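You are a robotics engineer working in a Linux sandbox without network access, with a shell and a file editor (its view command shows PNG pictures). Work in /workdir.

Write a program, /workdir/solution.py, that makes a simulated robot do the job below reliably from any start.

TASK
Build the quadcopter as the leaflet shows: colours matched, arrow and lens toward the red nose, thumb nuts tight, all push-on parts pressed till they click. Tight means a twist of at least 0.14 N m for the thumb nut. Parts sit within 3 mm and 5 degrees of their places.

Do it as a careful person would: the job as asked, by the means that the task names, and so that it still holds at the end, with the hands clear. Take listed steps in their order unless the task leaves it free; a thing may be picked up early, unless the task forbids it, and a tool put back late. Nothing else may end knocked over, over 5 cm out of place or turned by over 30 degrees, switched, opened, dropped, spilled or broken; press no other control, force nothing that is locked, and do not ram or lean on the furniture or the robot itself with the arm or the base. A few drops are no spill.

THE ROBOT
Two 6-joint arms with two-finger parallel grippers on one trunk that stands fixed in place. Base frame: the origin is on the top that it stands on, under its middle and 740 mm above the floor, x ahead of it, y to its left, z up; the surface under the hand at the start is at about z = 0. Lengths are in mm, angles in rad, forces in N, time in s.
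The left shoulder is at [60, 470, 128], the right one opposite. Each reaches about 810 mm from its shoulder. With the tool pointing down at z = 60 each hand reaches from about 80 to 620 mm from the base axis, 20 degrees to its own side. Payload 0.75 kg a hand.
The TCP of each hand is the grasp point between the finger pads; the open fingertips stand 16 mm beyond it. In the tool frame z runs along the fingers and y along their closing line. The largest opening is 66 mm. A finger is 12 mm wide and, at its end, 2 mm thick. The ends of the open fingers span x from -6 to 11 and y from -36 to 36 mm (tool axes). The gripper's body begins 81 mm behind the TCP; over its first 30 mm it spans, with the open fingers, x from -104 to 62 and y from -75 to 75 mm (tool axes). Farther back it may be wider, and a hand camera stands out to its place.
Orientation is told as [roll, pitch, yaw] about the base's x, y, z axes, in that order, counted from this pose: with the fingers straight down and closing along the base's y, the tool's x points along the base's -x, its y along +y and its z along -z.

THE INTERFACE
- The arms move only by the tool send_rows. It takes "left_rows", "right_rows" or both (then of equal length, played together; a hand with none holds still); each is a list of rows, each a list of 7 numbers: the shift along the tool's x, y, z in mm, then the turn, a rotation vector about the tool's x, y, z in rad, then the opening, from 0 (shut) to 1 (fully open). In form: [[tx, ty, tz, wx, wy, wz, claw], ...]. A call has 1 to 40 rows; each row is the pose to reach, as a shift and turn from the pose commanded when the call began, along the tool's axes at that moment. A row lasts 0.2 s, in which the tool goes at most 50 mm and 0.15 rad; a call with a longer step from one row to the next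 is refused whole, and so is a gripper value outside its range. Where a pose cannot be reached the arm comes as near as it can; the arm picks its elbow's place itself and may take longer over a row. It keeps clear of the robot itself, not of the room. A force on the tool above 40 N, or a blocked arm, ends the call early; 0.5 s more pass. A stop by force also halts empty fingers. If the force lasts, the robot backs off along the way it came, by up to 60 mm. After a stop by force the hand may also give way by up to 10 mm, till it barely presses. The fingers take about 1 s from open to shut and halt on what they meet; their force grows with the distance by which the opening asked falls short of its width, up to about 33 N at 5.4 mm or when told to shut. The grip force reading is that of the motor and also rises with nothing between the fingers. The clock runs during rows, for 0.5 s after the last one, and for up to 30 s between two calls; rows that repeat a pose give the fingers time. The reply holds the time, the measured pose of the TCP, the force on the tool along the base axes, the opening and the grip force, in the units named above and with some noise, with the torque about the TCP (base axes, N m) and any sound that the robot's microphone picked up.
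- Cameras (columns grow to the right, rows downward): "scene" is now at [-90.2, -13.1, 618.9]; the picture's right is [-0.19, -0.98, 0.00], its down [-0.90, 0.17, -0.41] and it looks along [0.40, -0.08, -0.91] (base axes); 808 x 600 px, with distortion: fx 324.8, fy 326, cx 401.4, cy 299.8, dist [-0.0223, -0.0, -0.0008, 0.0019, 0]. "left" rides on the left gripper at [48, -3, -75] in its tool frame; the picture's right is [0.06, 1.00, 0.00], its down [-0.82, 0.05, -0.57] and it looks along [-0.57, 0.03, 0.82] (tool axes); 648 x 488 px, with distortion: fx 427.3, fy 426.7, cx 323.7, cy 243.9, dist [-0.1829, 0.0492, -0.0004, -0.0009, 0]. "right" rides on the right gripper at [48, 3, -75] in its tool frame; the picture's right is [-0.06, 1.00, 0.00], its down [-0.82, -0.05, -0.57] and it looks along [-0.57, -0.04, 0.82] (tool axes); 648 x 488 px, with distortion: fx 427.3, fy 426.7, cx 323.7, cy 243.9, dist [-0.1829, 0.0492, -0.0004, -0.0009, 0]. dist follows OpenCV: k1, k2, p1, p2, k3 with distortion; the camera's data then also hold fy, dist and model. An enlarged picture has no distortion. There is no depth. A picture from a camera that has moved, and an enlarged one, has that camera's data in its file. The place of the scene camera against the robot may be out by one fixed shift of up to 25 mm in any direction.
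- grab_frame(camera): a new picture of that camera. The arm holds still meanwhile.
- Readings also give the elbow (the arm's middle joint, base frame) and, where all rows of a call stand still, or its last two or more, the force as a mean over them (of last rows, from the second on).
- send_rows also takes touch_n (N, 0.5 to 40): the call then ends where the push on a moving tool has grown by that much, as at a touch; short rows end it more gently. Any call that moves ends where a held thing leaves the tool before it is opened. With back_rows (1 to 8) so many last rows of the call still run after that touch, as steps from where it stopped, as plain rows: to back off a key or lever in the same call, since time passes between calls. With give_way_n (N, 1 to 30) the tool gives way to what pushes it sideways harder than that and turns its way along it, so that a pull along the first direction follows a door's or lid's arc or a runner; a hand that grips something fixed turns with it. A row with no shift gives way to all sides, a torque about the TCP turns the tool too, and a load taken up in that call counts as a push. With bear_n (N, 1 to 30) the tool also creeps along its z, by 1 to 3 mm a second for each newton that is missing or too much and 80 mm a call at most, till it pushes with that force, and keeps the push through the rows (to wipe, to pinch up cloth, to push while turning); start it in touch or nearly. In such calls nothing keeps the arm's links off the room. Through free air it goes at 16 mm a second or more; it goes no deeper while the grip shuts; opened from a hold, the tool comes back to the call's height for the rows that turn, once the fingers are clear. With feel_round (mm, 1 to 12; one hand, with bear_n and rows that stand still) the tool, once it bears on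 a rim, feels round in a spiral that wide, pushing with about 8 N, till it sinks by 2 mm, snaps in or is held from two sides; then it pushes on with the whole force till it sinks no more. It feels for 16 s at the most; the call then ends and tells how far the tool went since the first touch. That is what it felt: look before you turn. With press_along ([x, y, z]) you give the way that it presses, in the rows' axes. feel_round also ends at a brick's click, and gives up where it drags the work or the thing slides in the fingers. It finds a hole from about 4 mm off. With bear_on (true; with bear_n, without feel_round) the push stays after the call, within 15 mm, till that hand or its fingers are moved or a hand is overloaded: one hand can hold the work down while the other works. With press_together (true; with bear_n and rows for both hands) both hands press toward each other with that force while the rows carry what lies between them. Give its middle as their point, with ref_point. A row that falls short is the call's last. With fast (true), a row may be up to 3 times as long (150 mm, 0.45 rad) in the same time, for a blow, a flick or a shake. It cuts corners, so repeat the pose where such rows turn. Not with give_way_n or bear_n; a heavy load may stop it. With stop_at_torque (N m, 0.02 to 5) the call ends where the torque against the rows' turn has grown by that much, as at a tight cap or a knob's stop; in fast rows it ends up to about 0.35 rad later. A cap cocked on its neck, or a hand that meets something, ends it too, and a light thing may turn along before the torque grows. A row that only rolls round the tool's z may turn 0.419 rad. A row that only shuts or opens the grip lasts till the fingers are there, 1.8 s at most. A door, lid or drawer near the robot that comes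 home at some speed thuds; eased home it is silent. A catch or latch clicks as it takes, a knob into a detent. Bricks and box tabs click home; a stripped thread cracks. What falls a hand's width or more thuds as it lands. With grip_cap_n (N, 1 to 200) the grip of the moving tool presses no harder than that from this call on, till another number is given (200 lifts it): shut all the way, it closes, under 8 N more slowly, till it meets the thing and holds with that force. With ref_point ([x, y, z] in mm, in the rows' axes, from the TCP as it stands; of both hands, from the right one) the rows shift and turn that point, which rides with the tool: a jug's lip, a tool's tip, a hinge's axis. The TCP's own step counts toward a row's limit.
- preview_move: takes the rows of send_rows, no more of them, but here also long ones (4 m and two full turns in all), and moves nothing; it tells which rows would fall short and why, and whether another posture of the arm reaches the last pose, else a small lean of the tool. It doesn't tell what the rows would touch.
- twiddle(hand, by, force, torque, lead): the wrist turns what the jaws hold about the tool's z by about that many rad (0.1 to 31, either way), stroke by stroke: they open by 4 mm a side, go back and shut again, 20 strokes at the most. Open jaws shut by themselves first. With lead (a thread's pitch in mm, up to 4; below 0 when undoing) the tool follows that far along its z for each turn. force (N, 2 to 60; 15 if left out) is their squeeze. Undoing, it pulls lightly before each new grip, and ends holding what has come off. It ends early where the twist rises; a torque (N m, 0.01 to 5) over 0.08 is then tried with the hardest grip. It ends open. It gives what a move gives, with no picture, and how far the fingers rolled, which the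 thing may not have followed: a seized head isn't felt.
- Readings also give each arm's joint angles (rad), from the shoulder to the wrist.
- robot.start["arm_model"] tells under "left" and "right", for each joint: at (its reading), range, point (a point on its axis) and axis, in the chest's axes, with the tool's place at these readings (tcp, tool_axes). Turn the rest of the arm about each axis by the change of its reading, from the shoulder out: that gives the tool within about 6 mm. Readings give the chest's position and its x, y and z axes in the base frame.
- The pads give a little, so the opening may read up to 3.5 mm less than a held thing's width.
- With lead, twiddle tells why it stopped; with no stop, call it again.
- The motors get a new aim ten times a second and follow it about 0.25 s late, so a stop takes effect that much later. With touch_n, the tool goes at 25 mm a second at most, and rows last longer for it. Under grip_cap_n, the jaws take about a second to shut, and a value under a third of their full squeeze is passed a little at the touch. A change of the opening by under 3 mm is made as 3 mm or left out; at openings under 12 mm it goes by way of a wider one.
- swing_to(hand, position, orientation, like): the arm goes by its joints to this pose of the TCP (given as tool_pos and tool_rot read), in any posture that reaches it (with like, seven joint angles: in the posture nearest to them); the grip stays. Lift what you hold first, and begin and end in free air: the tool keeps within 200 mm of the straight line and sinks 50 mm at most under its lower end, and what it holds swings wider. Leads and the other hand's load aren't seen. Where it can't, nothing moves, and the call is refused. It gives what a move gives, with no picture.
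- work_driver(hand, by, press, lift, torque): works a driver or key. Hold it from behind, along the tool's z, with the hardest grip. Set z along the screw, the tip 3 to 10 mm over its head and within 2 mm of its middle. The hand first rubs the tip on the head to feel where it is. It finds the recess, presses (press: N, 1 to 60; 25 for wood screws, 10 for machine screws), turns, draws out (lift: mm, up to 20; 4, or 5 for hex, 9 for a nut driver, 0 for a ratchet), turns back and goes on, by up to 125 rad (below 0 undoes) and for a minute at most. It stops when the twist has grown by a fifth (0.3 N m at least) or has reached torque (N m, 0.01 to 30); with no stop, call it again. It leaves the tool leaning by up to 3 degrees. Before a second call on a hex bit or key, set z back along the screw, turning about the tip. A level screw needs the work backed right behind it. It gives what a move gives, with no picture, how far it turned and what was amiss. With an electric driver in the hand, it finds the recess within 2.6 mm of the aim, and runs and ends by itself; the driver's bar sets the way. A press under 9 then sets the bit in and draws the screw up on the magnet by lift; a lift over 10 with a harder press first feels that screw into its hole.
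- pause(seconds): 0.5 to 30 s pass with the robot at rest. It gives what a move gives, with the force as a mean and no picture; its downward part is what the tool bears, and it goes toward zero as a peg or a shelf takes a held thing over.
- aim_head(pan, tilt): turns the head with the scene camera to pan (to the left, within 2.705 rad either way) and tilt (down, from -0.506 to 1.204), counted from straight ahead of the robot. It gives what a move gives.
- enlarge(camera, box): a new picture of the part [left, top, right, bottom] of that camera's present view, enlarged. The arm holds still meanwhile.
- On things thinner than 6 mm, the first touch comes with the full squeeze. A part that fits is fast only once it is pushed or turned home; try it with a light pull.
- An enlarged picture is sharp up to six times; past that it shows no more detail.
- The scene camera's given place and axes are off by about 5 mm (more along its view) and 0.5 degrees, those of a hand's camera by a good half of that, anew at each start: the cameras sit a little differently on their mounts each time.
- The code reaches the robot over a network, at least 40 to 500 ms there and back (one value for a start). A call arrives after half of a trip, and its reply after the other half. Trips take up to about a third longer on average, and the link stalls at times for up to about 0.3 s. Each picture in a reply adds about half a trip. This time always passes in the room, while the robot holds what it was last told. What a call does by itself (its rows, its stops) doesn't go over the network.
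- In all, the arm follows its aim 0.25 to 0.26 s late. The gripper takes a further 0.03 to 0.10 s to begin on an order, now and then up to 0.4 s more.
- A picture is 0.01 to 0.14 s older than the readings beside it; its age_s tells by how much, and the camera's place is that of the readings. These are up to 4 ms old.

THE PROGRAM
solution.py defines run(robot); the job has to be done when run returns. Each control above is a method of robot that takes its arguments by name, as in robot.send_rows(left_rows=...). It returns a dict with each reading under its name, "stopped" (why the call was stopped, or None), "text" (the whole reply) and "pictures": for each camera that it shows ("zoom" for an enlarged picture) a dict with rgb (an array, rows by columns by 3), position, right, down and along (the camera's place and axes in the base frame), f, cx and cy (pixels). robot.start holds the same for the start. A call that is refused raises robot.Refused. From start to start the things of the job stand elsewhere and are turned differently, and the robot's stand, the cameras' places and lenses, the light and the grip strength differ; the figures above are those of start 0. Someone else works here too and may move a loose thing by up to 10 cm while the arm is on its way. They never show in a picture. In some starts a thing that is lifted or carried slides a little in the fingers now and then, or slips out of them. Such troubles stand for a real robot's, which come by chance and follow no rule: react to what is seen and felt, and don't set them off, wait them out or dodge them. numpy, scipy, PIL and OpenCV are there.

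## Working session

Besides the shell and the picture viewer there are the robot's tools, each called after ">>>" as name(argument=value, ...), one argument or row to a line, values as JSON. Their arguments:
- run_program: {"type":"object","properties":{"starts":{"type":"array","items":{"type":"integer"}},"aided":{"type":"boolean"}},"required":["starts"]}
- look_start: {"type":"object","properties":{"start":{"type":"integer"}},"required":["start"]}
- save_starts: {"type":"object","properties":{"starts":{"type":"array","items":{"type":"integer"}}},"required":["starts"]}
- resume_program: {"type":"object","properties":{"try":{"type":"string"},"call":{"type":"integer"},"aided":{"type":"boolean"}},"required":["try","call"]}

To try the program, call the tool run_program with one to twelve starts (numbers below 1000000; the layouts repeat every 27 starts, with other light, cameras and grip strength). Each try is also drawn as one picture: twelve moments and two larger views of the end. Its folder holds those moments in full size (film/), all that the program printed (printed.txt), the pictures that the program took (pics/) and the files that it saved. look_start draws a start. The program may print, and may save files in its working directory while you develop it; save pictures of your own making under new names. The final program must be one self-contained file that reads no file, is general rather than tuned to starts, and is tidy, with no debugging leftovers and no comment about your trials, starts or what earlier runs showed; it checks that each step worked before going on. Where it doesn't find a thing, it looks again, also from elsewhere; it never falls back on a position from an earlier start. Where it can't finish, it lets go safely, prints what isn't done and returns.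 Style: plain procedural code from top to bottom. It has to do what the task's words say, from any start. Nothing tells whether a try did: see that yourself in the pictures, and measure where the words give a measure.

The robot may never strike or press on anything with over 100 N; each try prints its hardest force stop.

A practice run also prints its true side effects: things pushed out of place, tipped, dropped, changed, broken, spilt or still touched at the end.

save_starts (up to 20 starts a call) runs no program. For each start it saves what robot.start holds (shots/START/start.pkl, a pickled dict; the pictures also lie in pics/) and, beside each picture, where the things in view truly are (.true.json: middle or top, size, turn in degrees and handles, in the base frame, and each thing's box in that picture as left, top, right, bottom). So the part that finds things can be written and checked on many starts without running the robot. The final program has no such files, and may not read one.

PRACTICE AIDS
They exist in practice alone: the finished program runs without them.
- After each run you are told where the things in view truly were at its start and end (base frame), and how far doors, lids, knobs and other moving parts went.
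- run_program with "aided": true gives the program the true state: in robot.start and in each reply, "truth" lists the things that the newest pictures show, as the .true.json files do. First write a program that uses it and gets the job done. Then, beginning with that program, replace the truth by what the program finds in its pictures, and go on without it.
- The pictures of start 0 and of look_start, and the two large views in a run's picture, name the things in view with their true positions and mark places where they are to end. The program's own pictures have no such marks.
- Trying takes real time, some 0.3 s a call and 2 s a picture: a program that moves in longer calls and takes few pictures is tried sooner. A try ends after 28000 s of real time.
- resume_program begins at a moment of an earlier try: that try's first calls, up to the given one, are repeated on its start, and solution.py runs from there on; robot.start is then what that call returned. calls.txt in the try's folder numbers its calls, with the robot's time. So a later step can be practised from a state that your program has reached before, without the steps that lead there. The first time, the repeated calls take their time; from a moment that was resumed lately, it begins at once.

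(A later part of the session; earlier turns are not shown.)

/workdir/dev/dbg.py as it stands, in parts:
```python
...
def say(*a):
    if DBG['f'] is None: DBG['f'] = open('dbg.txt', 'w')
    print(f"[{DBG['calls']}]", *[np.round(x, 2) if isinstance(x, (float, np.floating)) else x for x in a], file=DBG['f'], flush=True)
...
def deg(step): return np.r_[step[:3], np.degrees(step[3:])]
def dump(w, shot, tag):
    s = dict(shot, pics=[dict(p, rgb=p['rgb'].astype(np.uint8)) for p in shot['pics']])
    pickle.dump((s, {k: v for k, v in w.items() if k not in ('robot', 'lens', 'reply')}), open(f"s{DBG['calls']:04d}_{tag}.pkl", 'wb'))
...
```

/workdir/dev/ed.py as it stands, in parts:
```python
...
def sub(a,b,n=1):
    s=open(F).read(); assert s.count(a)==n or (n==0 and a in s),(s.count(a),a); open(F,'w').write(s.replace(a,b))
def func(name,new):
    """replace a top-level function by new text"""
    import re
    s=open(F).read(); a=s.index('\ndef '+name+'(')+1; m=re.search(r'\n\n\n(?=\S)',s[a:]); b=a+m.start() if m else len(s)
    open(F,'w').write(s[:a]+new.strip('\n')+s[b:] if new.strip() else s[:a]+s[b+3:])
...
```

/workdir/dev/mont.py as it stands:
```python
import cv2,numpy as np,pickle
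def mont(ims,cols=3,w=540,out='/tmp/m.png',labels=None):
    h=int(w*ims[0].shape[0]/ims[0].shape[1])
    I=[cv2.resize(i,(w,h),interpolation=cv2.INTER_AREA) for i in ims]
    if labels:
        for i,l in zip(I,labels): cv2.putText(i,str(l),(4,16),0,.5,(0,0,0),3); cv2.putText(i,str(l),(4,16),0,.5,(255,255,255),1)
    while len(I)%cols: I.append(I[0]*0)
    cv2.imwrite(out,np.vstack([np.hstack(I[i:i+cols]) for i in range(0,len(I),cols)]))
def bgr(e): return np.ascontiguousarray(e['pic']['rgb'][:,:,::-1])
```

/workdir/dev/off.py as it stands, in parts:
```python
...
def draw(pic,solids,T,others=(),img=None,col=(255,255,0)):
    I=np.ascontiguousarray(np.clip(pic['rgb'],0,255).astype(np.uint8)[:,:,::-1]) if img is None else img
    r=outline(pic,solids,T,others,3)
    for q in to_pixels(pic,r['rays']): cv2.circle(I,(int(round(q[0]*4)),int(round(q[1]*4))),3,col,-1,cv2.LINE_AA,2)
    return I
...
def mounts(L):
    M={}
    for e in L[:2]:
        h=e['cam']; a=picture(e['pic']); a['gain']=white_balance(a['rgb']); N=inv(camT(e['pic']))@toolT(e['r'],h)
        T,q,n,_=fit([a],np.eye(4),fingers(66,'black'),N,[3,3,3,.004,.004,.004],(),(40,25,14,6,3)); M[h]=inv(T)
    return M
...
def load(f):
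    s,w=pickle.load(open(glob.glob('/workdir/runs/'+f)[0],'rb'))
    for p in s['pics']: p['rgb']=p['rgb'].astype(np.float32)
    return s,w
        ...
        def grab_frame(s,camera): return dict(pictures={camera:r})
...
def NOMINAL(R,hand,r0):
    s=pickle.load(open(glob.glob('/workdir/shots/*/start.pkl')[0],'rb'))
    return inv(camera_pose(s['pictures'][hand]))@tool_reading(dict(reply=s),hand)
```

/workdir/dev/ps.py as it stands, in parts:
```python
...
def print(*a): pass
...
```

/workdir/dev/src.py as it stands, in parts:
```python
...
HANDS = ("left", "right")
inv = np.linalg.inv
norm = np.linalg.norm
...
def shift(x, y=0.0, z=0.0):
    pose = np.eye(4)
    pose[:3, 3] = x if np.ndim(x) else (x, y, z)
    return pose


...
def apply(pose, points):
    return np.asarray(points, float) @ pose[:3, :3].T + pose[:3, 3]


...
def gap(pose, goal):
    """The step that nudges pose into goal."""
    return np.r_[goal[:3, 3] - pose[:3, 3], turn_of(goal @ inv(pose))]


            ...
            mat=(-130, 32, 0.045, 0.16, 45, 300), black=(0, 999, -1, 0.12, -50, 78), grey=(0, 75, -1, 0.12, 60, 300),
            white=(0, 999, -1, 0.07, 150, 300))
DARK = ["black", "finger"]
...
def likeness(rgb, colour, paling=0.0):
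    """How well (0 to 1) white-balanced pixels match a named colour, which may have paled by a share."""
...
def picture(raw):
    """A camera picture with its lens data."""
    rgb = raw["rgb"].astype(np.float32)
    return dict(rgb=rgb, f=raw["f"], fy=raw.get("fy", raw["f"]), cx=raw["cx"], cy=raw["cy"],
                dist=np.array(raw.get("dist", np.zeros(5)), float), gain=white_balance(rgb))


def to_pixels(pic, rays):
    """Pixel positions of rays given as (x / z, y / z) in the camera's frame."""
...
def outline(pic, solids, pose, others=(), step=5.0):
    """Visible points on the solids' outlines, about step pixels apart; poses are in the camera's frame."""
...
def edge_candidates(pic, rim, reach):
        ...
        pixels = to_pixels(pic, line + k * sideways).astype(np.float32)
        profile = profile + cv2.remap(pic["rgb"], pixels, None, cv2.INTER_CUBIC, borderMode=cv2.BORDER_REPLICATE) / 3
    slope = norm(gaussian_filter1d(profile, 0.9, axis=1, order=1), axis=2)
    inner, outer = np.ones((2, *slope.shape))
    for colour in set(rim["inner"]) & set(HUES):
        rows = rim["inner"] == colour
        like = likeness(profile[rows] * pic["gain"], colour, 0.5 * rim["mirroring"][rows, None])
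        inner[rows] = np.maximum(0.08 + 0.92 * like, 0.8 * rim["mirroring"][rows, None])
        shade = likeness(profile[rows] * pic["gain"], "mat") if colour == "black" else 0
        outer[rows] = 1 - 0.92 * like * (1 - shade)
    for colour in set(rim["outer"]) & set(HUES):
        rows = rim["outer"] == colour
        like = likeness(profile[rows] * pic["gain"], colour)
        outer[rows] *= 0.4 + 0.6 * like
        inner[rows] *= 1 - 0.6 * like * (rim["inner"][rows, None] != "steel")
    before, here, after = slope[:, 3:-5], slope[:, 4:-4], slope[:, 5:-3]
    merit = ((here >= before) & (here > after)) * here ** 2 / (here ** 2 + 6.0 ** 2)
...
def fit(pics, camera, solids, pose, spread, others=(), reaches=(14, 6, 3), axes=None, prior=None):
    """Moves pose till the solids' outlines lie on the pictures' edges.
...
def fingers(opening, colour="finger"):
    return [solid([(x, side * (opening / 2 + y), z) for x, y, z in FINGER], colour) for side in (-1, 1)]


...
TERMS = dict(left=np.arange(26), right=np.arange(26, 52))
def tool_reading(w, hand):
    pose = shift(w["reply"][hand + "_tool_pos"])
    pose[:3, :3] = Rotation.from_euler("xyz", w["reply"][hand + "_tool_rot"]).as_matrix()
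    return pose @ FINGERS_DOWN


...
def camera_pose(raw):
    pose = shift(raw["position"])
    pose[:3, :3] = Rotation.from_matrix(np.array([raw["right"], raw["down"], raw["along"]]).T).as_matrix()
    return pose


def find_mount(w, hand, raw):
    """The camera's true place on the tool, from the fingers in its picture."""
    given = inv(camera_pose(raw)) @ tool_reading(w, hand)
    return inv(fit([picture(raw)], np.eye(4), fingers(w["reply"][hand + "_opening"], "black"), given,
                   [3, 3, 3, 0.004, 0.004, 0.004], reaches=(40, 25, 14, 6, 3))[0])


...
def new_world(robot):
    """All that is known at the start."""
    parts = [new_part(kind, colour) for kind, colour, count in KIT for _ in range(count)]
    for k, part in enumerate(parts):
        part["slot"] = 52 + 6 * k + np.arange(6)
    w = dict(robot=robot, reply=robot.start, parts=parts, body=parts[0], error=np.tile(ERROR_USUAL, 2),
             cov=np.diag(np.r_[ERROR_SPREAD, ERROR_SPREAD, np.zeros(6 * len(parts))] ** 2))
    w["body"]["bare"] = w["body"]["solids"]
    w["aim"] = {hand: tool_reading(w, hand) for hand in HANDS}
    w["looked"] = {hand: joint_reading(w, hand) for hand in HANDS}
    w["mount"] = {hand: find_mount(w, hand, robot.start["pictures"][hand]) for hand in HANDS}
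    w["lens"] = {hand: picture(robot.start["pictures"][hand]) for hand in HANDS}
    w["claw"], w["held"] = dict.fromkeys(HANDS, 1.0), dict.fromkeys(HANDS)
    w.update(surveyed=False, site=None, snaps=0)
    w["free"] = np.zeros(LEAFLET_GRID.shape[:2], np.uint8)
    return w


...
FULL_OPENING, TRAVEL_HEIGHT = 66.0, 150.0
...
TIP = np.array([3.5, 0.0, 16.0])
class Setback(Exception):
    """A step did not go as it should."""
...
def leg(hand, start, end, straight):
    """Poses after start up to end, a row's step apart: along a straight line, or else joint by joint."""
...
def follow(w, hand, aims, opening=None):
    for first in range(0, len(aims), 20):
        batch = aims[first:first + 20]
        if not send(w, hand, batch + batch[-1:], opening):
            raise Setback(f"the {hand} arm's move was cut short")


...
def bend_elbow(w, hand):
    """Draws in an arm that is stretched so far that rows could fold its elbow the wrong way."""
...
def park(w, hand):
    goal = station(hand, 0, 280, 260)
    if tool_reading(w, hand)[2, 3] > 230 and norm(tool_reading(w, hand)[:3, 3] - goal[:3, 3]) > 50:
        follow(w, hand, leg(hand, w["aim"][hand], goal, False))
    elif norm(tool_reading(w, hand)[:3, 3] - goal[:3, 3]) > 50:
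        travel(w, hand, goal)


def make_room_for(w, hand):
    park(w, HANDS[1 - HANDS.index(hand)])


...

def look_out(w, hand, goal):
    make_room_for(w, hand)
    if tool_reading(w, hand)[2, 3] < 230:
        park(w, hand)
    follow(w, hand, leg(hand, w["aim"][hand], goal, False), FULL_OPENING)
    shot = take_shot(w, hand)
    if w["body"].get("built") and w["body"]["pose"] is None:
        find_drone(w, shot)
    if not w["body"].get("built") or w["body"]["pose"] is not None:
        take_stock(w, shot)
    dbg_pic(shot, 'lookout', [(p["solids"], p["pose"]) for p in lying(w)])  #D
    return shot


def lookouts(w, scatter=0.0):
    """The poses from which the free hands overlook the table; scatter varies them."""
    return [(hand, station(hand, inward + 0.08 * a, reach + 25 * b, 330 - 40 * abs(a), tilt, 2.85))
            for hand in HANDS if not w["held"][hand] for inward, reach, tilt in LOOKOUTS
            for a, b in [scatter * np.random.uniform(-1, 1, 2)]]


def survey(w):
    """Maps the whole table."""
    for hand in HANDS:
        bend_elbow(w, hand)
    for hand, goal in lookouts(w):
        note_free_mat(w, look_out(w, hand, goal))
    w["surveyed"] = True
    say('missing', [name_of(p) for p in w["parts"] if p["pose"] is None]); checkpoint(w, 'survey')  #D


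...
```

View /tmp/m.png

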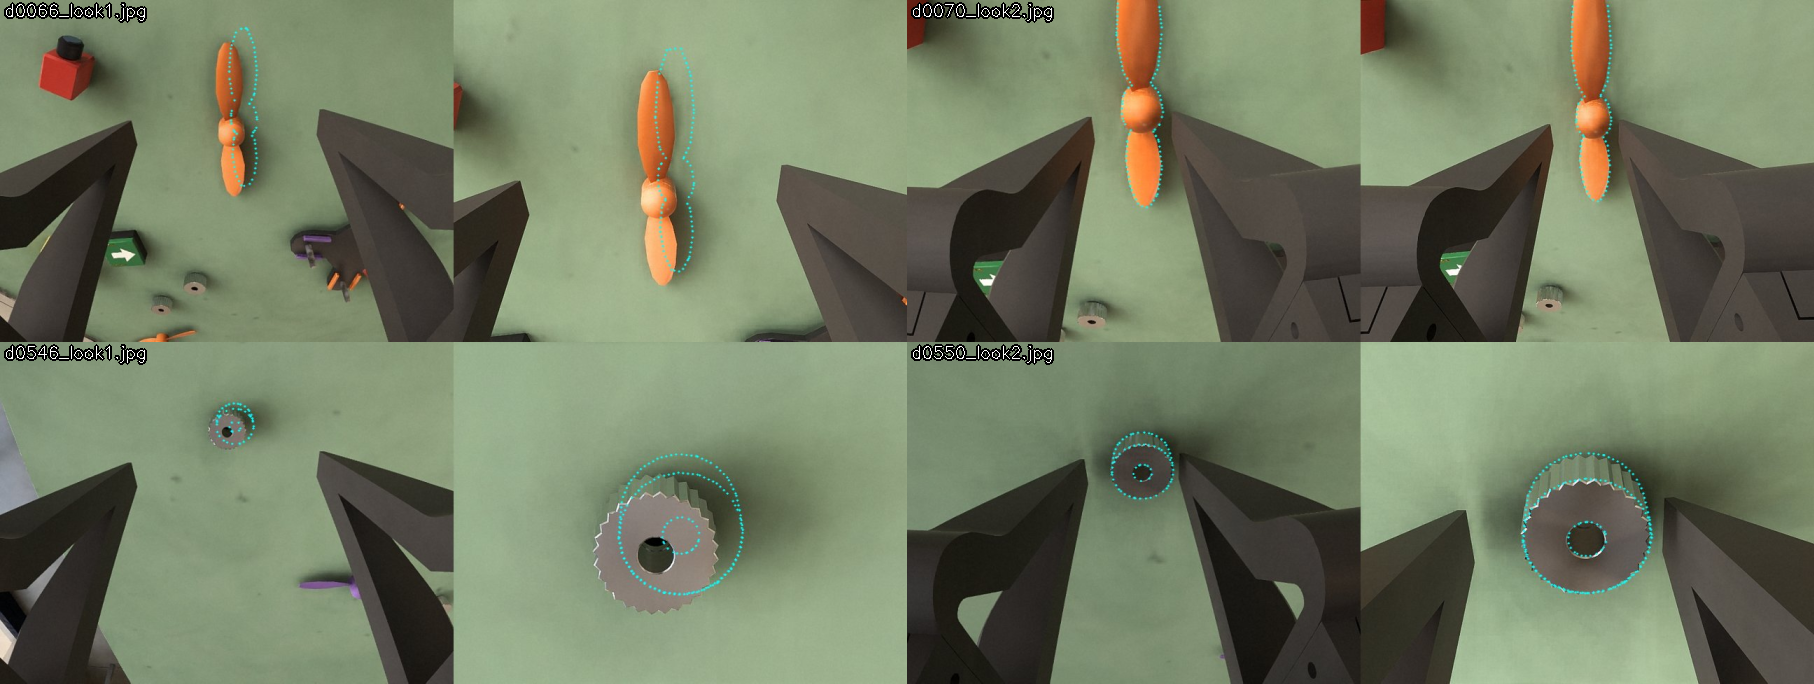

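```bash
cd /workdir/dev && cat off.py; ls /workdir/runs/064_start107/pics | head -8; ls /workdir/shots | wc -l; cat > t_mount.py <<'E'
import glob, pickle, sys
from src import *
np.set_printoptions(precision=2, suppress=True, linewidth=200)
for d in sorted(glob.glob('/workdir/runs/0[56]*_start*')):
    f = glob.glob(d + '/ck*survey.pkl')
    if not f: continue
    _, w = pickle.load(open(f[0], 'rb'))
    if d.split('/')[-1][:3] in ('052', '054', '056', '064'):
        print(d.split('/')[-1], *[np.r_[w['mount'][h][:3, 3], w['error'][TERMS[h]][[10, 11, 12, 17]]] for h in HANDS])
E
python t_mount.py
```

```text
import sys; sys.path.insert(0,"/workdir/dev")
import pickle,glob,time,json
exec(open('/workdir/dev/src.py').read()+open('/workdir/dev/dbg.py').read())
from mont import mont
np.set_printoptions(precision=2,suppress=True,linewidth=170)
def camT(p):
    T=np.eye(4); R=np.array([p['right'],p['down'],p['along']]).T; u,_,v=np.linalg.svd(R); T[:3,:3]=u@v; T[:3,3]=p['position']; return T
def toolT(r,h):
    T=np.eye(4); T[:3,:3]=Rotation.from_euler('xyz',r[h+'_tool_rot']).as_matrix()@np.diag([-1.,1,-1]); T[:3,3]=r[h+'_tool_pos']; return T
def draw(pic,solids,T,others=(),img=None,col=(255,255,0)):
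    I=np.ascontiguousarray(np.clip(pic['rgb'],0,255).astype(np.uint8)[:,:,::-1]) if img is None else img
    r=outline(pic,solids,T,others,3)
    for q in to_pixels(pic,r['rays']): cv2.circle(I,(int(round(q[0]*4)),int(round(q[1]*4))),3,col,-1,cv2.LINE_AA,2)
    return I
NAMES={'drone body':'body','motor arm':'arm','top deck':'deck','flight controller':'controller','canopy':'canopy','battery pack':'battery','drone camera':'camera','antenna':'antenna','propeller':'propeller','thumb nut':'nut'}
def truth_of(L):
    out=[]
    for e in L:
        for t in e['truth'] or []:
            if t['name'] in NAMES and not any(o['name']==t['name'] and np.hypot(*np.subtract(o['centre'],t['centre'])[:2])<3 for o in out): out.append(t)
    return out
def mounts(L):
    M={}
    for e in L[:2]:
        h=e['cam']; a=picture(e['pic']); a['gain']=white_balance(a['rgb']); N=inv(camT(e['pic']))@toolT(e['r'],h)
        T,q,n,_=fit([a],np.eye(4),fingers(66,'black'),N,[3,3,3,.004,.004,.004],(),(40,25,14,6,3)); M[h]=inv(T)
    return M
def shot_of(e,M):
    h=e['cam']; a=picture(e['pic']); a['gain']=white_balance(a['rgb']); tool=toolT(e['r'],h)
    F=fingers(e['r'][h+'_opening'])
    return dict(pics=[a],camera=tool@M[h],hidden=hidden_pixels(a,[(F,inv(M[h]))]),tool=tool,others=[(F,tool)])
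PARTS=[new_part(k,c) for k,c,n in KIT]

def load(f):
    s,w=pickle.load(open(glob.glob('/workdir/runs/'+f)[0],'rb'))
    for p in s['pics']: p['rgb']=p['rgb'].astype(np.float32)
    return s,w
def say(*a): print(*[np.round(x, 2) if isinstance(x, (float, np.floating)) else x for x in a])

def replay_shot(run, ck, name, opening=65.9):
    """rebuild a shot from a saved picture and a checkpoint"""
    R='/workdir/runs/'+run; _,w=pickle.load(open(glob.glob(R+'/'+ck)[0],'rb')); hand=name.split('_')[1]
    def raw(n):
        d=json.load(open(f'{R}/pics/{n}.json')); d['rgb']=cv2.imread(f'{R}/pics/{n}.png')[:,:,::-1]; return d
    r=raw(name); side=-1 if hand=='left' else 1
    r0=raw('000_'+hand)
    import re
    nominal=NOMINAL(R,hand,r0)
    reading=camera_pose(r)@nominal
    w['reply']=dict(w['reply']); w['reply'][hand+'_tool_pos']=reading[:3,3]; w['reply'][hand+'_tool_rot']=Rotation.from_matrix((reading@FINGERS_DOWN)[:3,:3]).as_euler('xyz'); w['reply'][hand+'_opening']=opening
    class Rb:
        def grab_frame(s,camera): return dict(pictures={camera:r})
    w['robot']=Rb(); w['held']=dict.fromkeys(HANDS)
    return take_shot(w,hand),w
def NOMINAL(R,hand,r0):
    s=pickle.load(open(glob.glob('/workdir/shots/*/start.pkl')[0],'rb'))
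    return inv(camera_pose(s['pictures'][hand]))@tool_reading(dict(reply=s),hand)
000_left.json
000_left.png
000_right.json
000_right.png
000_scene.json
000_scene.png
007_left.json
007_left.png
27
052_start61 [ 47.29  -3.1  -71.14  -0.57   0.04  -1.01   2.06] [ 51.28   4.15 -78.78  -0.58  -0.01   0.11   1.01]
052_start62 [ 50.58  -5.82 -75.45  -0.45   0.03  -0.24   2.02] [ 51.23   4.46 -77.26  -0.62  -0.05  -0.31   1.32]
052_start63 [ 49.94  -1.86 -76.09  -0.43   0.01   0.04   1.89] [ 54.44   3.56 -79.67  -0.55  -0.07  -0.65   1.96]
052_start64 [ 47.93  -1.41 -73.03  -0.44   0.12  -0.26   2.41] [ 51.1    5.58 -79.73  -0.52   0.     0.11   1.34]
052_start65 [ 47.02  -4.5  -74.99  -0.44   0.08  -0.3    2.12] [ 47.54   0.24 -74.2   -0.59   0.02  -0.5    1.38]
052_start66 [ 45.66  -3.71 -73.67  -0.57   0.02  -0.65   1.71] [ 49.47   0.41 -72.87  -0.64   0.02  -0.34   1.15]
052_start67 [ 47.36  -3.46 -78.88  -0.46   0.07  -0.89   2.46] [ 44.05   1.93 -70.57  -0.61   0.04  -0.53   1.14]
052_start68 [ 44.01  -3.94 -69.25  -0.56   0.03  -0.15   1.42] [ 49.94   0.84 -75.22  -0.49  -0.    -0.42   1.89]
052_start69 [ 48.05  -0.51 -79.29  -0.48   0.02  -0.1    1.72] [ 49.62   2.46 -74.44  -0.5   -0.03   0.06   1.54]
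052_start70 [ 48.68  -2.95 -78.8   -0.54   0.01  -1.13   2.08] [ 45.34   2.97 -77.43  -0.54   0.03   0.2    1.  ]
052_start71 [ 46.73  -4.2  -75.25  -0.54   0.01  -0.68   1.82] [ 47.28   1.51 -72.27  -0.55  -0.01  -0.06   1.33]
052_start72 [ 48.43  -3.42 -71.69  -0.56   0.05  -0.41   1.64] [ 51.18   6.42 -80.06  -0.61  -0.01  -0.57   1.37]
054_start73 [ 48.08  -2.29 -78.4   -0.48  -0.    -0.28   1.75] [ 47.97   2.96 -70.12  -0.55  -0.03  -0.25   1.51]
054_start74 [ 49.15  -4.42 -75.31  -0.55   0.09  -0.25   1.83] [ 48.12   7.15 -74.29  -0.53   0.08  -0.11   1.26]
054_start75 [ 49.29  -0.35 -75.65  -0.42   0.05  -0.19   2.23] [ 46.1   -0.09 -73.6   -0.68  -0.03  -0.37   1.03]
054_start76 [ 43.11  -2.4  -68.92  -0.53   0.09  -0.22   1.68] [ 50.56   4.09 -75.52  -0.51  -0.    -0.45   1.78]
054_start77 [ 45.34  -3.86 -72.64  -0.56  -0.05  -1.06   1.92] [ 54.91   3.44 -80.29  -0.53   0.06  -0.61   1.77]
054_start78 [ 45.72  -2.53 -75.9   -0.53   0.02  -0.23   1.69] [ 45.02   3.05 -73.84  -0.58  -0.01   0.13   1.02]
054_start79 [ 44.93  -2.39 -73.14  -0.51   0.05  -0.63   2.05] [ 46.6    2.62 -74.44  -0.62  -0.04  -0.65   1.51]
054_start80 [ 47.9   -0.27 -74.82  -0.58   0.04  -0.55   1.76] [ 48.39   3.79 -79.82  -0.5    0.01  -0.06   1.55]
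054_start81 [ 47.24  -2.7  -77.28  -0.44   0.04  -0.41   2.23] [ 50.53   0.67 -72.32  -0.5    0.01  -0.54   1.83]
054_start82 [ 50.33  -1.21 -75.57  -0.52  -0.03  -1.08   2.19] [ 43.94   6.68 -75.44  -0.47  -0.01  -0.37   1.73]
054_start83 [ 48.59  -3.26 -75.09  -0.52   0.03  -0.98   2.21] [ 48.22   1.98 -77.4   -0.6    0.03  -0.58   1.43]
054_start84 [ 50.35  -2.5  -72.93  -0.51   0.03  -0.27   1.65] [ 43.85   3.61 -71.11  -0.62   0.02  -0.33   1.22]
056_start85 [ 54.41  -5.09 -80.89  -0.48   0.01  -0.6    2.12] [ 49.94   5.98 -76.21  -0.62   0.03  -0.27   1.15]
056_start86 [ 51.79  -4.15 -76.03  -0.41   0.05  -0.88   2.62] [ 48.39   5.93 -78.07  -0.52   0.01  -0.7    1.94]
056_start87 [ 50.89  -2.62 -78.74  -0.55   0.07  -0.38   1.74] [ 48.07   3.1  -73.51  -0.51   0.     0.26   1.34]
056_start88 [ 47.62  -5.29 -72.45  -0.47   0.03  -0.75   2.32] [ 46.09   0.31 -77.59  -0.48   0.02  -0.14   1.65]
056_start89 [ 47.4   -3.26 -75.95  -0.45   0.01  -0.31   1.92] [ 50.77   5.2  -76.34  -0.55  -0.04  -0.13   1.41]
056_start90 [ 44.23  -1.73 -72.52  -0.43   0.07  -0.12   2.12] [ 50.3    4.99 -75.38  -0.48   0.    -0.64   2.09]
056_start91 [ 46.75  -2.83 -74.86  -0.46   0.1   -0.16   2.1 ] [ 50.2    4.59 -76.12  -0.47   0.02   0.21   1.49]
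056_start92 [ 47.46  -1.64 -71.33  -0.53   0.09  -0.3    1.71] [ 49.14   2.17 -70.75  -0.59   0.03  -0.14   1.15]
056_start93 [ 47.86  -1.92 -73.31  -0.51   0.06  -0.87   2.17] [ 47.95   3.29 -72.18  -0.61   0.01  -0.49   1.39]
056_start94 [ 46.11  -2.85 -73.88  -0.46   0.06  -0.74   2.28] [ 48.91   3.81 -73.3   -0.64   0.09  -0.58   0.97]
056_start95 [ 47.15  -3.65 -77.6   -0.54  -0.01  -0.2    1.47] [ 48.74  -1.09 -77.41  -0.53  -0.    -0.88   1.99]
056_start96 [ 50.51  -0.67 -79.    -0.47   0.02  -0.26   1.9 ] [ 47.28   2.2  -71.1   -0.6    0.02  -0.16   1.18]
064_start100 [ 48.6   -3.77 -73.94  -0.56   0.02  -0.45   1.51] [ 49.2    3.47 -69.2   -0.57  -0.03  -0.39   1.53]
064_start101 [ 51.88  -3.62 -75.76  -0.53   0.09  -0.59   2.04] [ 48.32   6.52 -75.24  -0.48  -0.01   0.24   1.46]
064_start102 [ 42.98  -3.28 -72.82  -0.55   0.04   0.04   1.44] [ 51.01   5.34 -77.06  -0.57  -0.03   0.01   1.25]
064_start103 [ 47.59  -4.71 -75.83  -0.53   0.07  -0.19   1.63] [ 49.19   2.45 -77.62  -0.55  -0.01  -0.59   1.68]
064_start104 [ 48.81  -5.22 -76.31  -0.47  -0.07  -0.68   1.91] [ 46.65   4.75 -69.08  -0.52   0.02  -0.46   1.82]
064_start105 [ 44.62  -0.32 -74.39  -0.57   0.12  -0.06   1.45] [ 45.33   2.41 -71.33  -0.6   -0.01   0.13   0.92]
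064_start106 [ 47.5    0.14 -80.51  -0.51   0.07  -0.54   2.06] [ 50.49   3.53 -79.93  -0.62  -0.08  -0.68   1.68]
064_start107 [ 50.16  -4.94 -76.04  -0.61   0.06  -0.03   1.12] [ 48.53  -0.62 -68.89  -0.4    0.07  -2.29   3.49]
064_start108 [ 46.45  -1.75 -77.21  -0.47   0.06  -0.47   2.14] [ 52.94   2.55 -79.22  -0.5   -0.    -0.58   1.8 ]
064_start97 [ 43.99  -2.74 -74.73  -0.47  -0.05  -1.02   2.31] [ 43.84   3.34 -71.66  -0.6    0.01   0.08   0.87]
064_start98 [ 48.02  -2.58 -72.26  -0.53   0.01  -0.53   1.96] [ 46.09  -0.19 -72.36  -0.5    0.01   0.1    1.38]
064_start99 [ 44.88  -4.85 -76.21  -0.5    0.04  -0.3    1.9 ] [ 48.59   2.14 -74.97  -0.5    0.02  -0.5    1.83]
```

```bash
cd /workdir/dev && cat > t_m2.py <<'E'
from off import *
R = '/workdir/runs/064_start107'
ims = []
for hand in HANDS:
    d = json.load(open(f'{R}/pics/000_{hand}.json')); d['rgb'] = cv2.imread(f'{R}/pics/000_{hand}.png')[:, :, ::-1]
    _, w = pickle.load(open(glob.glob(R + '/ck*survey.pkl')[0], 'rb'))
    pic = picture(d); F = fingers(66, 'black')
    given = NOMINAL(R, hand, d)
    I = draw(pic, F, given, col=(0, 0, 255)); I = draw(pic, F, inv(w['mount'][hand]), img=I)
    print(hand, inv(given)[:3, 3], w['mount'][hand][:3, 3], deg(gap(inv(given), w['mount'][hand])))
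    print(fit([pic], np.eye(4), F, inv(w['mount'][hand]), [3, 3, 3, .004, .004, .004], reaches=(3,))[1:3])
    ims.append(cv2.resize(I, None, fx=1.4, fy=1.4))
cv2.imwrite('/tmp/m.png', np.hstack(ims))
E
python t_m2.py
```

```text
Traceback (most recent call last):
  File "/workdir/dev/t_m2.py", line 1, in <module>
    from off import *
  File "/workdir/dev/off.py", line 3, in <module>
    exec(open('/workdir/dev/src.py').read()+open('/workdir/dev/dbg.py').read())
    ~~~~^^^^^^^^^^^^^^^^^^^^^^^^^^^^^^^^^^^^^^^^^^^^^^^^^^^^^^^^^^^^^^^^^^^^^^^
  File "<string>", line 2316
    print("Not done: " + ", ".join(undone) if undone else "The quadcopter is built.")import pickle, time, os
                                                                                     ^^^^^^
SyntaxError: invalid syntax
```

View /tmp/m.png

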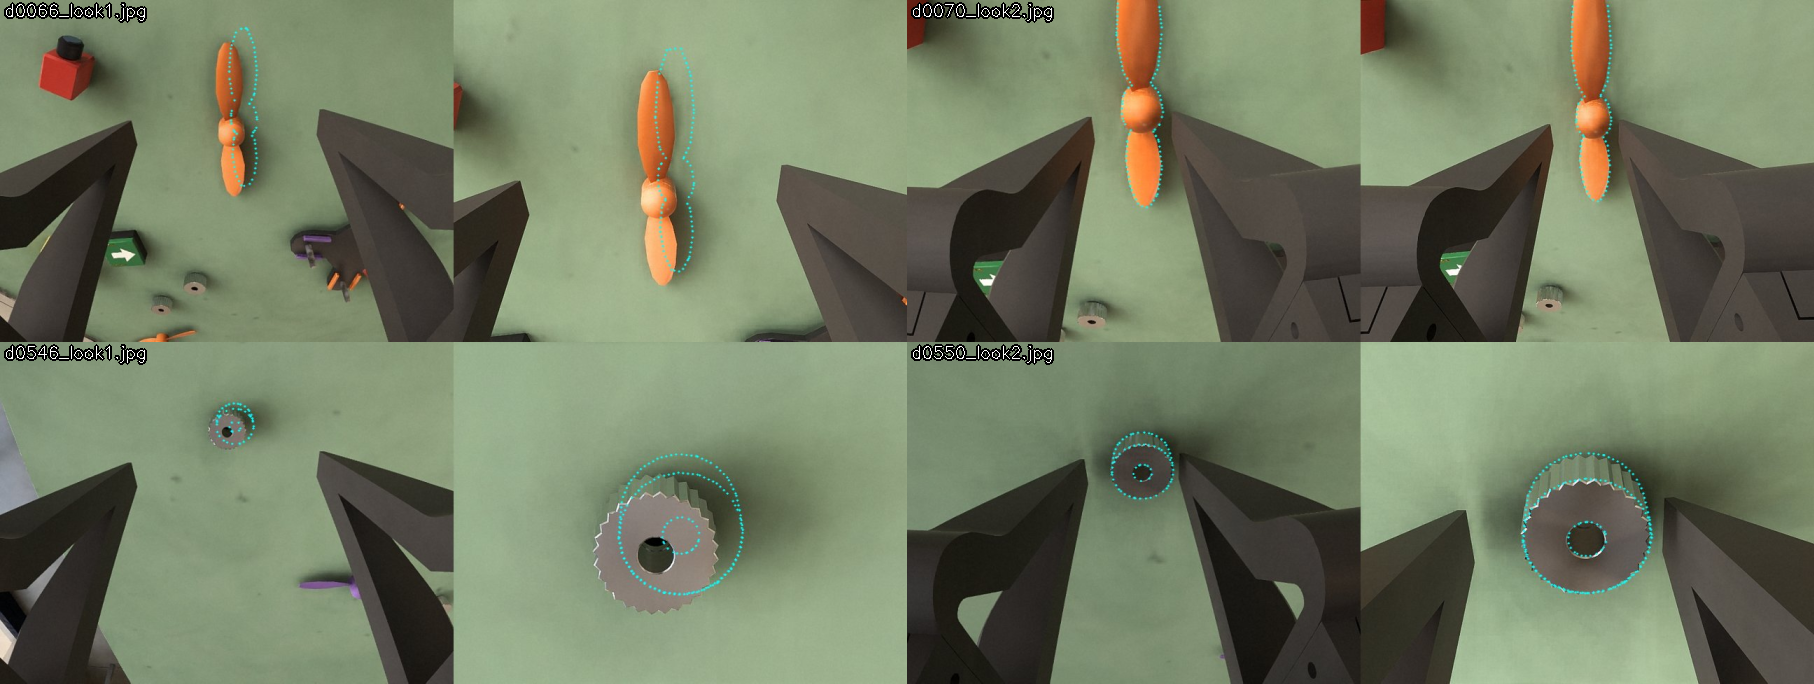

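```bash
cd /workdir/dev && cat ed.py; echo >> src.py; tail -c 100 src.py | od -c | tail -3; python t_m2.py
```

```text
F='/workdir/dev/src.py'
def sub(a,b,n=1):
    s=open(F).read(); assert s.count(a)==n or (n==0 and a in s),(s.count(a),a); open(F,'w').write(s.replace(a,b))
def func(name,new):
    """replace a top-level function by new text"""
    import re
    s=open(F).read(); a=s.index('\ndef '+name+'(')+1; m=re.search(r'\n\n\n(?=\S)',s[a:]); b=a+m.start() if m else len(s)
    open(F,'w').write(s[:a]+new.strip('\n')+s[b:] if new.strip() else s[:a]+s[b+3:])
def show(*names):
    import re
    s=open(F).read()
    for name in names:
        a=s.index('\ndef '+name+'(')+1; m=re.search(r'\n\n\n(?=\S)',s[a:]); print(s[a:a+m.start()] if m else s[a:]); print()
if __name__=='__main__':
    import sys; show(*sys.argv[1:])
0000120   d   c   o   p   t   e   r       i   s       b   u   i   l   t
0000140   .   "   )  \n
0000144
left [ 48.33  -2.23 -74.95] [ 50.16  -4.94 -76.04] [ 1.83 -2.7  -1.09 -0.01 -0.17 -0.31]
(0.7827890661045348, 366)
right [ 47.26   3.27 -74.91] [ 48.53  -0.62 -68.89] [ 1.27 -3.89  6.02  0.08 -0.27 -0.99]
(0.642423500197885, 386)
```

View /tmp/m.png

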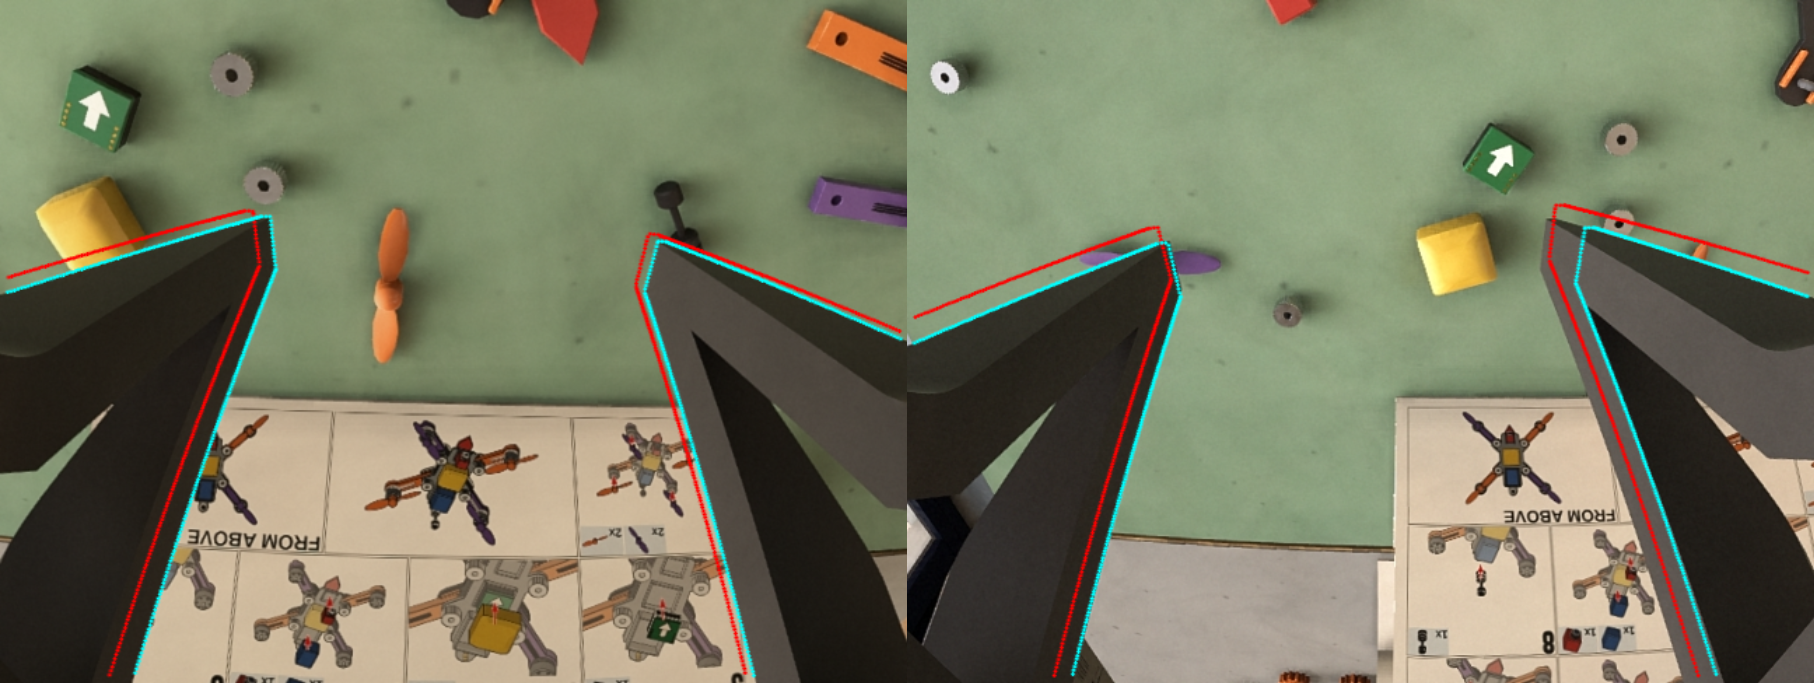

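```bash
cd /workdir/dev && sed -i 's/open(F,.w.).write(s\[:a\]+new.strip(.\\n.)+s\[b:\] if/open(F,"w").write(s[:a]+new.strip("\\n")+(s[b:] or "\\n") if/' ed.py && grep -n "s\[b:\]" ed.py; cat > t_m3.py <<'E'
from off import *
import sys
# finger brightness statistics and single against several pictures
rows = []
for R in sorted(glob.glob('/workdir/runs/0[456]*_start*')):
    if R.split('/')[-1][:3] not in ('052', '054', '056', '064'): continue
    for hand in HANDS:
        names = sorted(glob.glob(f'{R}/pics/0[0-3]*_{hand}.png'))[:7]
        if len(names) < 7: continue
        pics = []
        for n in names:
            d = json.load(open(n[:-4] + '.json')); d['rgb'] = cv2.imread(n)[:, :, ::-1]; pics.append(picture(d))
            if n == names[0]: given = NOMINAL(R, hand, d)
        rows.append((R.split('/')[-1], hand, [dict(p, rgb=p['rgb'].astype(np.uint8)) for p in pics], given))
pickle.dump(rows, open('/tmp/mounts.pkl', 'wb')); print(len(rows))
out = []
for name, hand, pics, given in rows:
    _, w = pickle.load(open(glob.glob(f'/workdir/runs/{name}/ck*survey.pkl')[0], 'rb'))
    T = inv(w['mount'][hand]); vals = []
    for pic in pics:
        r = outline(pic, fingers(66, 'black'), T)
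        px = to_pixels(pic, r['rays'] - r['normals'] * 6 / pic['f']).round().astype(int).clip(0, (647, 487))
        c = pic['rgb'][px[:, 1], px[:, 0]] * pic['gain']
        tot = c.sum(1); sat = np.hypot(c[:, 0] - c[:, 1], c[:, 2] - c[:, 1]) / (tot + 30)
        vals.append((np.percentile(tot / 3, 92), np.percentile(sat, 92), likeness(c, 'mat').mean()))
    out.append(vals)
out = np.array(out)
print(np.percentile(out[:, :, 0], [5, 50, 90, 99, 100]), np.percentile(out[:, :, 1], [5, 50, 90, 99]), np.percentile(out[:, :, 2], [5, 50, 90, 99]))
print(np.percentile(out[:, :, 0], 95, axis=0))
E
python t_m3.py
```

```text
8:    open(F,"w").write(s[:a]+new.strip("\n")+(s[b:] or "\n") if new.strip() else s[:a]+s[b+3:])
70
[ 54.41  71.27  86.9  101.36 110.07] [0.04 0.06 0.07 0.07] [0.   0.   0.06 0.14]
[ 81.83  85.49  86.99 100.26  99.83  85.87  85.57]
```

```bash
cd /workdir/dev && cat > e.py <<'E'
from ed import *
sub('''            white=(0, 999, -1, 0.07, 150, 300))''','''            white=(0, 999, -1, 0.07, 150, 300), slate=(0, 999, -1, 0.1, -50, 122))''')
sub('''if colour == "black" else 0''','''if colour in ("black", "slate") else 0''')
E
python e.py; cat > t_m4.py <<'E'
from off import *
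rows = pickle.load(open('/tmp/mounts.pkl', 'rb'))
S = [3, 3, 3, .004, .004, .004]
def one(pics, given, colour, reaches=(40, 25, 14, 6, 3)):
    T, q, _, _ = fit(pics, np.eye(4), fingers(66, colour), given, S, reaches=reaches)
    return T, q
res = []
for name, hand, pics, given in rows:
    pics = [dict(p, rgb=p['rgb'].astype(np.float32)) for p in pics]
    ref, qr = one(pics, given, 'slate')
    off = lambda T: apply(inv(ref) @ T, TIP) - TIP
    old = [one([p], given, 'black') for p in pics]; new = [one([p], given, 'slate') for p in pics]
    eo, en = [norm(off(T)) for T, q in old], [norm(off(T)) for T, q in new]
    res.append((eo, en, off(old[0][0]), off(new[0][0])))
    if max(eo + en) > 0.7: print(name, hand, round(qr, 2), np.array(eo), np.array(en), np.array([q for T, q in new]), apply(inv(ref) @ given, TIP) - TIP)
print('old', np.percentile([r[0] for r in res], [50, 90, 99]), 'new', np.percentile([r[1] for r in res], [50, 90, 99]))
print(np.median([r[2] for r in res], 0), np.median([r[3] for r in res], 0))
E
python t_m4.py
```

```text
054_start73 left 0.77 [0.08 0.06 0.06 0.03 0.09 0.04 0.16] [0.08 0.08 0.05 0.03 0.08 0.02 3.29] [0.84 0.79 0.93 0.75 0.63 0.84 0.56] [-0.47  0.26 -3.63]
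054_start76 left 0.8 [0.03 0.03 0.02 0.02 0.04 0.03 5.81] [0.03 0.04 0.03 0.01 0.03 0.03 4.2 ] [0.84 0.72 0.91 0.87 0.74 0.85 0.55] [-5.12  0.03  6.05]
054_start79 right 0.82 [0.04 0.04 0.03 0.02 0.03 0.01 0.04] [0.04 0.04 0.03 0.04 0.06 0.01 2.8 ] [0.92 0.72 0.96 0.86 0.63 0.9  0.64] [-0.58 -0.53  0.51]
054_start80 left 0.81 [0.07 0.21 0.03 0.02 0.09 0.04 0.05] [0.07 2.35 0.02 0.02 0.09 0.04 0.05] [0.79 0.51 0.83 0.88 0.73 0.94 0.87] [-1.05  2.36 -0.25]
054_start84 right 0.83 [0.03 0.04 0.02 0.03 0.03 0.01 0.01] [0.03 6.12 0.02 0.03 0.03 0.01 0.02] [0.83 0.46 0.97 0.85 0.77 0.94 0.87] [-3.33 -0.26  3.82]
056_start88 right 0.81 [0.04 0.01 0.03 0.07 0.02 0.   0.02] [0.05 0.02 0.03 0.06 0.03 0.   7.91] [0.79 0.65 0.99 0.84 0.75 0.9  0.46] [-1.17 -3.22 -2.53]
056_start90 left 0.86 [0.05 0.23 0.01 0.02 0.04 0.02 0.05] [0.05 4.57 0.01 0.02 0.04 0.02 0.05] [0.88 0.54 0.93 0.86 0.84 0.94 0.84] [-4.38  0.86  2.07]
056_start93 left 0.81 [0.04 0.08 0.02 0.02 0.05 0.02 0.03] [0.04 2.55 0.02 0.02 0.07 0.02 0.03] [0.82 0.53 0.98 0.86 0.6  0.93 0.85] [-0.5   0.69  1.43]
056_start95 right 0.8 [0.04 0.03 0.03 0.03 0.01 0.01 0.02] [ 0.04  0.01  0.03  0.02  0.02  0.01 11.77] [0.81 0.67 0.96 0.84 0.69 0.94 0.48] [ 1.38 -4.44 -2.57]
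064_start107 right 0.83 [11.13  0.01  0.01  0.01  0.01  0.01  0.02] [0.02 0.02 0.01 0.01 0.02 0.01 0.01] [0.89 0.67 0.97 0.94 0.76 0.92 0.65] [ 4.32  0.08 -4.17]
064_start98 right 0.84 [0.02 0.03 0.03 0.01 0.02 0.01 0.04] [0.02 0.03 0.03 0.02 0.02 0.01 9.68] [0.92 0.76 0.96 0.85 0.68 0.91 0.47] [-1.56 -3.91  2.32]
old [0.02 0.05 0.16] new [0.03 0.06 4.24]
[-0.01 -0.03 -0.01] [-0.01 -0.03 -0.01]
```

```bash
cd /workdir/dev && cat > t_m5.py <<'E'
from off import *
rows = pickle.load(open('/tmp/mounts.pkl', 'rb'))
S = [3, 3, 3, .004, .004, .004]
def one(pics, given, colour, reaches=(40, 25, 14, 6, 3)):
    T, q, _, _ = fit(pics, np.eye(4), fingers(66, colour), given, S, reaches=reaches)
    return T, q
def both(pics, given):
    return max((one(pics, given, c) for c in ('black', 'slate')), key=lambda r: one(pics, r[0], 'slate', (3,))[1])[0]
rng = np.random.default_rng(0)
res = {}
for name, hand, pics, given in rows:
    pics = [dict(p, rgb=p['rgb'].astype(np.float32)) for p in pics]
    ref, qr = one(pics, given, 'slate')
    off = lambda T: norm(apply(inv(ref) @ T, TIP) - TIP)
    for trial in range(3):
        g = ref @ shift(rng.normal(size=3) * (3, 2.5, 4))
        for key, T in dict(s01=one(pics[:2], g, 'slate')[0], s02=one([pics[0], pics[2]], g, 'slate')[0], s023=one([pics[0], pics[2], pics[3]], g, 'slate')[0],
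                           s2=one([pics[2]], g, 'slate')[0], b0=one(pics[:1], g, 'black')[0], s0=one(pics[:1], g, 'slate')[0], both0=both(pics[:1], g), both01=both(pics[:2], g), both02=both([pics[0], pics[2]], g)).items():
            res.setdefault(key, []).append(off(T))
for k, v in res.items(): print(k, np.percentile(v, [50, 90, 99, 100]), (np.array(v) > 0.5).sum())
E
python t_m5.py
```

```text
s01 [0.03 0.06 0.09 0.1 ] 0
s02 [0.02 0.04 0.07 0.07] 0
s023 [0.02 0.04 0.07 0.07] 0
s2 [0.03 0.05 0.07 0.07] 0
b0 [ 0.04  0.07 11.11 12.52] 4
s0 [0.04 0.07 0.09 0.09] 0
both0 [0.04 0.07 0.09 0.1 ] 0
both01 [0.03 0.06 0.1  0.11] 0
both02 [0.02 0.05 0.07 0.09] 0
```

```bash
cd /workdir/dev && cat > e.py <<'E'
from ed import *
func('find_mount','')
sub('''    w["mount"] = {hand: find_mount(w, hand, robot.start["pictures"][hand]) for hand in HANDS}
''','''    w["mount"] = {hand: inv(w["aim"][hand]) @ camera_pose(robot.start["pictures"][hand]) for hand in HANDS}
''')
sub('''def look_out(w, hand, goal):
    make_room_for(w, hand)
    if tool_reading(w, hand)[2, 3] < 230:
        park(w, hand)
    follow(w, hand, leg(hand, w["aim"][hand], goal, False), FULL_OPENING)
    shot''','''def go_aloft(w, hand, goal):
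    make_room_for(w, hand)
    if tool_reading(w, hand)[2, 3] < 230:
        park(w, hand)
    follow(w, hand, leg(hand, w["aim"][hand], goal, False), FULL_OPENING)


def look_out(w, hand, goal):
    go_aloft(w, hand, goal)
    shot''')
sub('''def survey(w):
    """Maps the whole table."""
    for hand in HANDS:
        bend_elbow(w, hand)
''','''def find_mount(w, hand):
    """Finds the camera's true place on the tool from the fingers, seen against two stretches of the mat."""
    pics = []
    for goal in [goal for other, goal in lookouts(w, 0.5) if other == hand][1:3]:
        go_aloft(w, hand, goal)
        pics.append(picture(w["robot"].grab_frame(camera=hand)["pictures"][hand]))
    tool, quality, _, _ = fit(pics, np.eye(4), fingers(FULL_OPENING, "slate"), inv(w["mount"][hand]),
                              [3, 3, 3, 0.004, 0.004, 0.004], reaches=(40, 25, 14, 6, 3))
    say('mount', hand, quality, deg(gap(w["mount"][hand], inv(tool))))  #D
    if quality < 0.55:
        raise Setback(f"the {hand} fingers are not made out")
    w["mount"][hand] = inv(tool)


def survey(w):
    """Maps the whole table."""
    for hand in HANDS:
        bend_elbow(w, hand)
    for hand in HANDS:
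        find_mount(w, hand)
''')
E
python e.py; python - <<'E'
import pickle, glob, numpy as np
v = [[pickle.load(open(f, 'rb'))[h + '_opening'] for h in ('left', 'right')] for f in glob.glob('/workdir/shots/*/start.pkl')]
print(np.mean(v, 0), np.std(v, 0))
E
grep -n -E "SETBACK|=====|CHECK |ATTEMPT|CAUGHT|snap|pop" /workdir/runs/064_start97/dbg.txt | cut -c1-200 | awk '/fetch battery/{f=1} f' | head -50
```

```text
[65.98888889 65.98888889] [0.06849349 0.06849349]
588:[1229] ===== fetch battery None 0.7 left lean 9.74 [189.48 177.81  13.04]
610:[1268] ATTEMPT battery (0, 0) height 4.12
616:[1278] CHECK battery False q 0.35 off seat [-1.04 -0.43 -1.17  0.79 -0.42 -1.03]
618:[1282] CHECK battery False q 0.57 off seat [ 2.33  0.07 -0.68  1.18  8.09 -1.16]
619:[1282] SETBACK battery None the battery does not sit right
621:[1282] ===== fetch battery None 3.4 right lean 20.05 [171.04 -32.97  33.03]
626:[1301] CAUGHT? rise -0.79 lift 8.12 [0.23685595791077751, 0.2320057477116032] [ 0.66 -0.88 -0.73  0.53  0.07  0.22]
646:[1327] ATTEMPT battery (0, 0) height 3.31
654:[1339] CHECK battery False q 0.84 off seat [ 0.79  0.17  2.38 -0.06  0.8  -0.41]
656:[1343] CHECK battery False q 0.8 off seat [-2.26 -0.83 -5.66  0.11 -1.5   0.19]
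657:[1343] SETBACK battery None the battery does not sit right
659:[1397] SETBACK battery None the battery is not to be seen on the table
662:[1403] CHECK battery False q 0.84 off seat [-2.72 -1.46 -6.05  0.65 -1.55  0.27]
663:[1403] SETBACK battery None the battery does not sit right
665:[1451] SETBACK battery None the battery is not to be seen on the table
667:[1451] SETBACK battery None the battery does not click
669:[1451] ===== fetch battery None 1.8 right lean 9.74 [170.31 -31.9   33.72]
676:[1460] SETBACK battery None the battery is not where it was
678:[1521] SETBACK battery None the battery is not to be seen on the table
681:[1527] CHECK battery False q 0.84 off seat [ 0.81 -0.88  2.56 -0.21  0.12  0.32]
684:[1537] send_rows TEXT None ['heard: snap']
687:[1542] CHECK battery True q 0.63 off seat [-0.21  0.06  1.46  0.28  0.18 -0.68]
689:[1542] ===== fetch camera None 0.7 right lean 0.0 [ 186.17 -203.11   10.8 ]
712:[1580] ATTEMPT camera (0, 0) height 0.63
714:[1582] send_rows TEXT None ['heard: snap']
717:[1588] CHECK camera True q 0.63 off seat [-1.03 -0.3   0.47 -0.76 -1.37 -1.54]
719:[1588] ===== fetch antenna None 0.9 left lean 9.74 [110.21 159.03  23.  ]
747:[1633] ATTEMPT antenna (0, 0) height 8.5
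748:[1635] CAUGHT? rise -0.03 lift 11.96 [0.539118689797483, 0.4625912704908635] [ 0.05 -0.03 -0.15 -0.07  0.07 -0.08]
760:[1649] ATTEMPT antenna (0, 0) height 2.12
762:[1651] send_rows TEXT None ['heard: snap']
765:[1657] CHECK antenna True q 0.54 off seat [-0.05  0.14  1.41  0.25  0.14 -0.03]
767:[1657] ===== fetch purple propeller 0 5.1 right lean 9.74 [ 373.99 -192.96    8.76]
791:[1693] ATTEMPT purple propeller (0, 0) height 0.77
795:[1697] send_rows TEXT None ['heard: snap']
798:[1703] CHECK purple propeller True q 0.65 off seat [ 0.02 -0.06  0.21  0.27 -2.84 -1.09]
800:[1703] ===== fetch orange propeller 1 1.4 right lean 9.74 [ 330.33 -380.34    8.94]
823:[1738] ATTEMPT orange propeller (0, 0) height 1.47
826:[1741] send_rows TEXT None ['heard: snap']
829:[1747] CHECK orange propeller True q 0.51 off seat [-0.12 -0.35  1.23 -1.94  3.22  0.05]
831:[1747] ===== carry purple propeller 14.2 right [ 614.76 -345.28    8.86] [ 410. -360.] pinch x 0.0 False
840:[1775] ===== fetch purple propeller 2 0.7 right lean 0.0 [ 411.4  -360.05    8.9 ]
865:[1814] ATTEMPT purple propeller (0, 0) height 0.95
869:[1818] send_rows TEXT None ['heard: snap']
872:[1824] CHECK purple propeller True q 0.7 off seat [-0.18 -0.23  1.47 -0.11  2.89 -1.05]
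874:[1824] ===== fetch orange propeller 3 1.4 right lean 0.0 [ 490.84 -309.74    8.92]
897:[1861] ATTEMPT orange propeller (0, 0) height 1.69
900:[1864] send_rows TEXT None ['heard: snap']
903:[1870] CHECK orange propeller True q 0.52 off seat [-0.53  0.67  3.27  2.11  1.51 -0.57]
```

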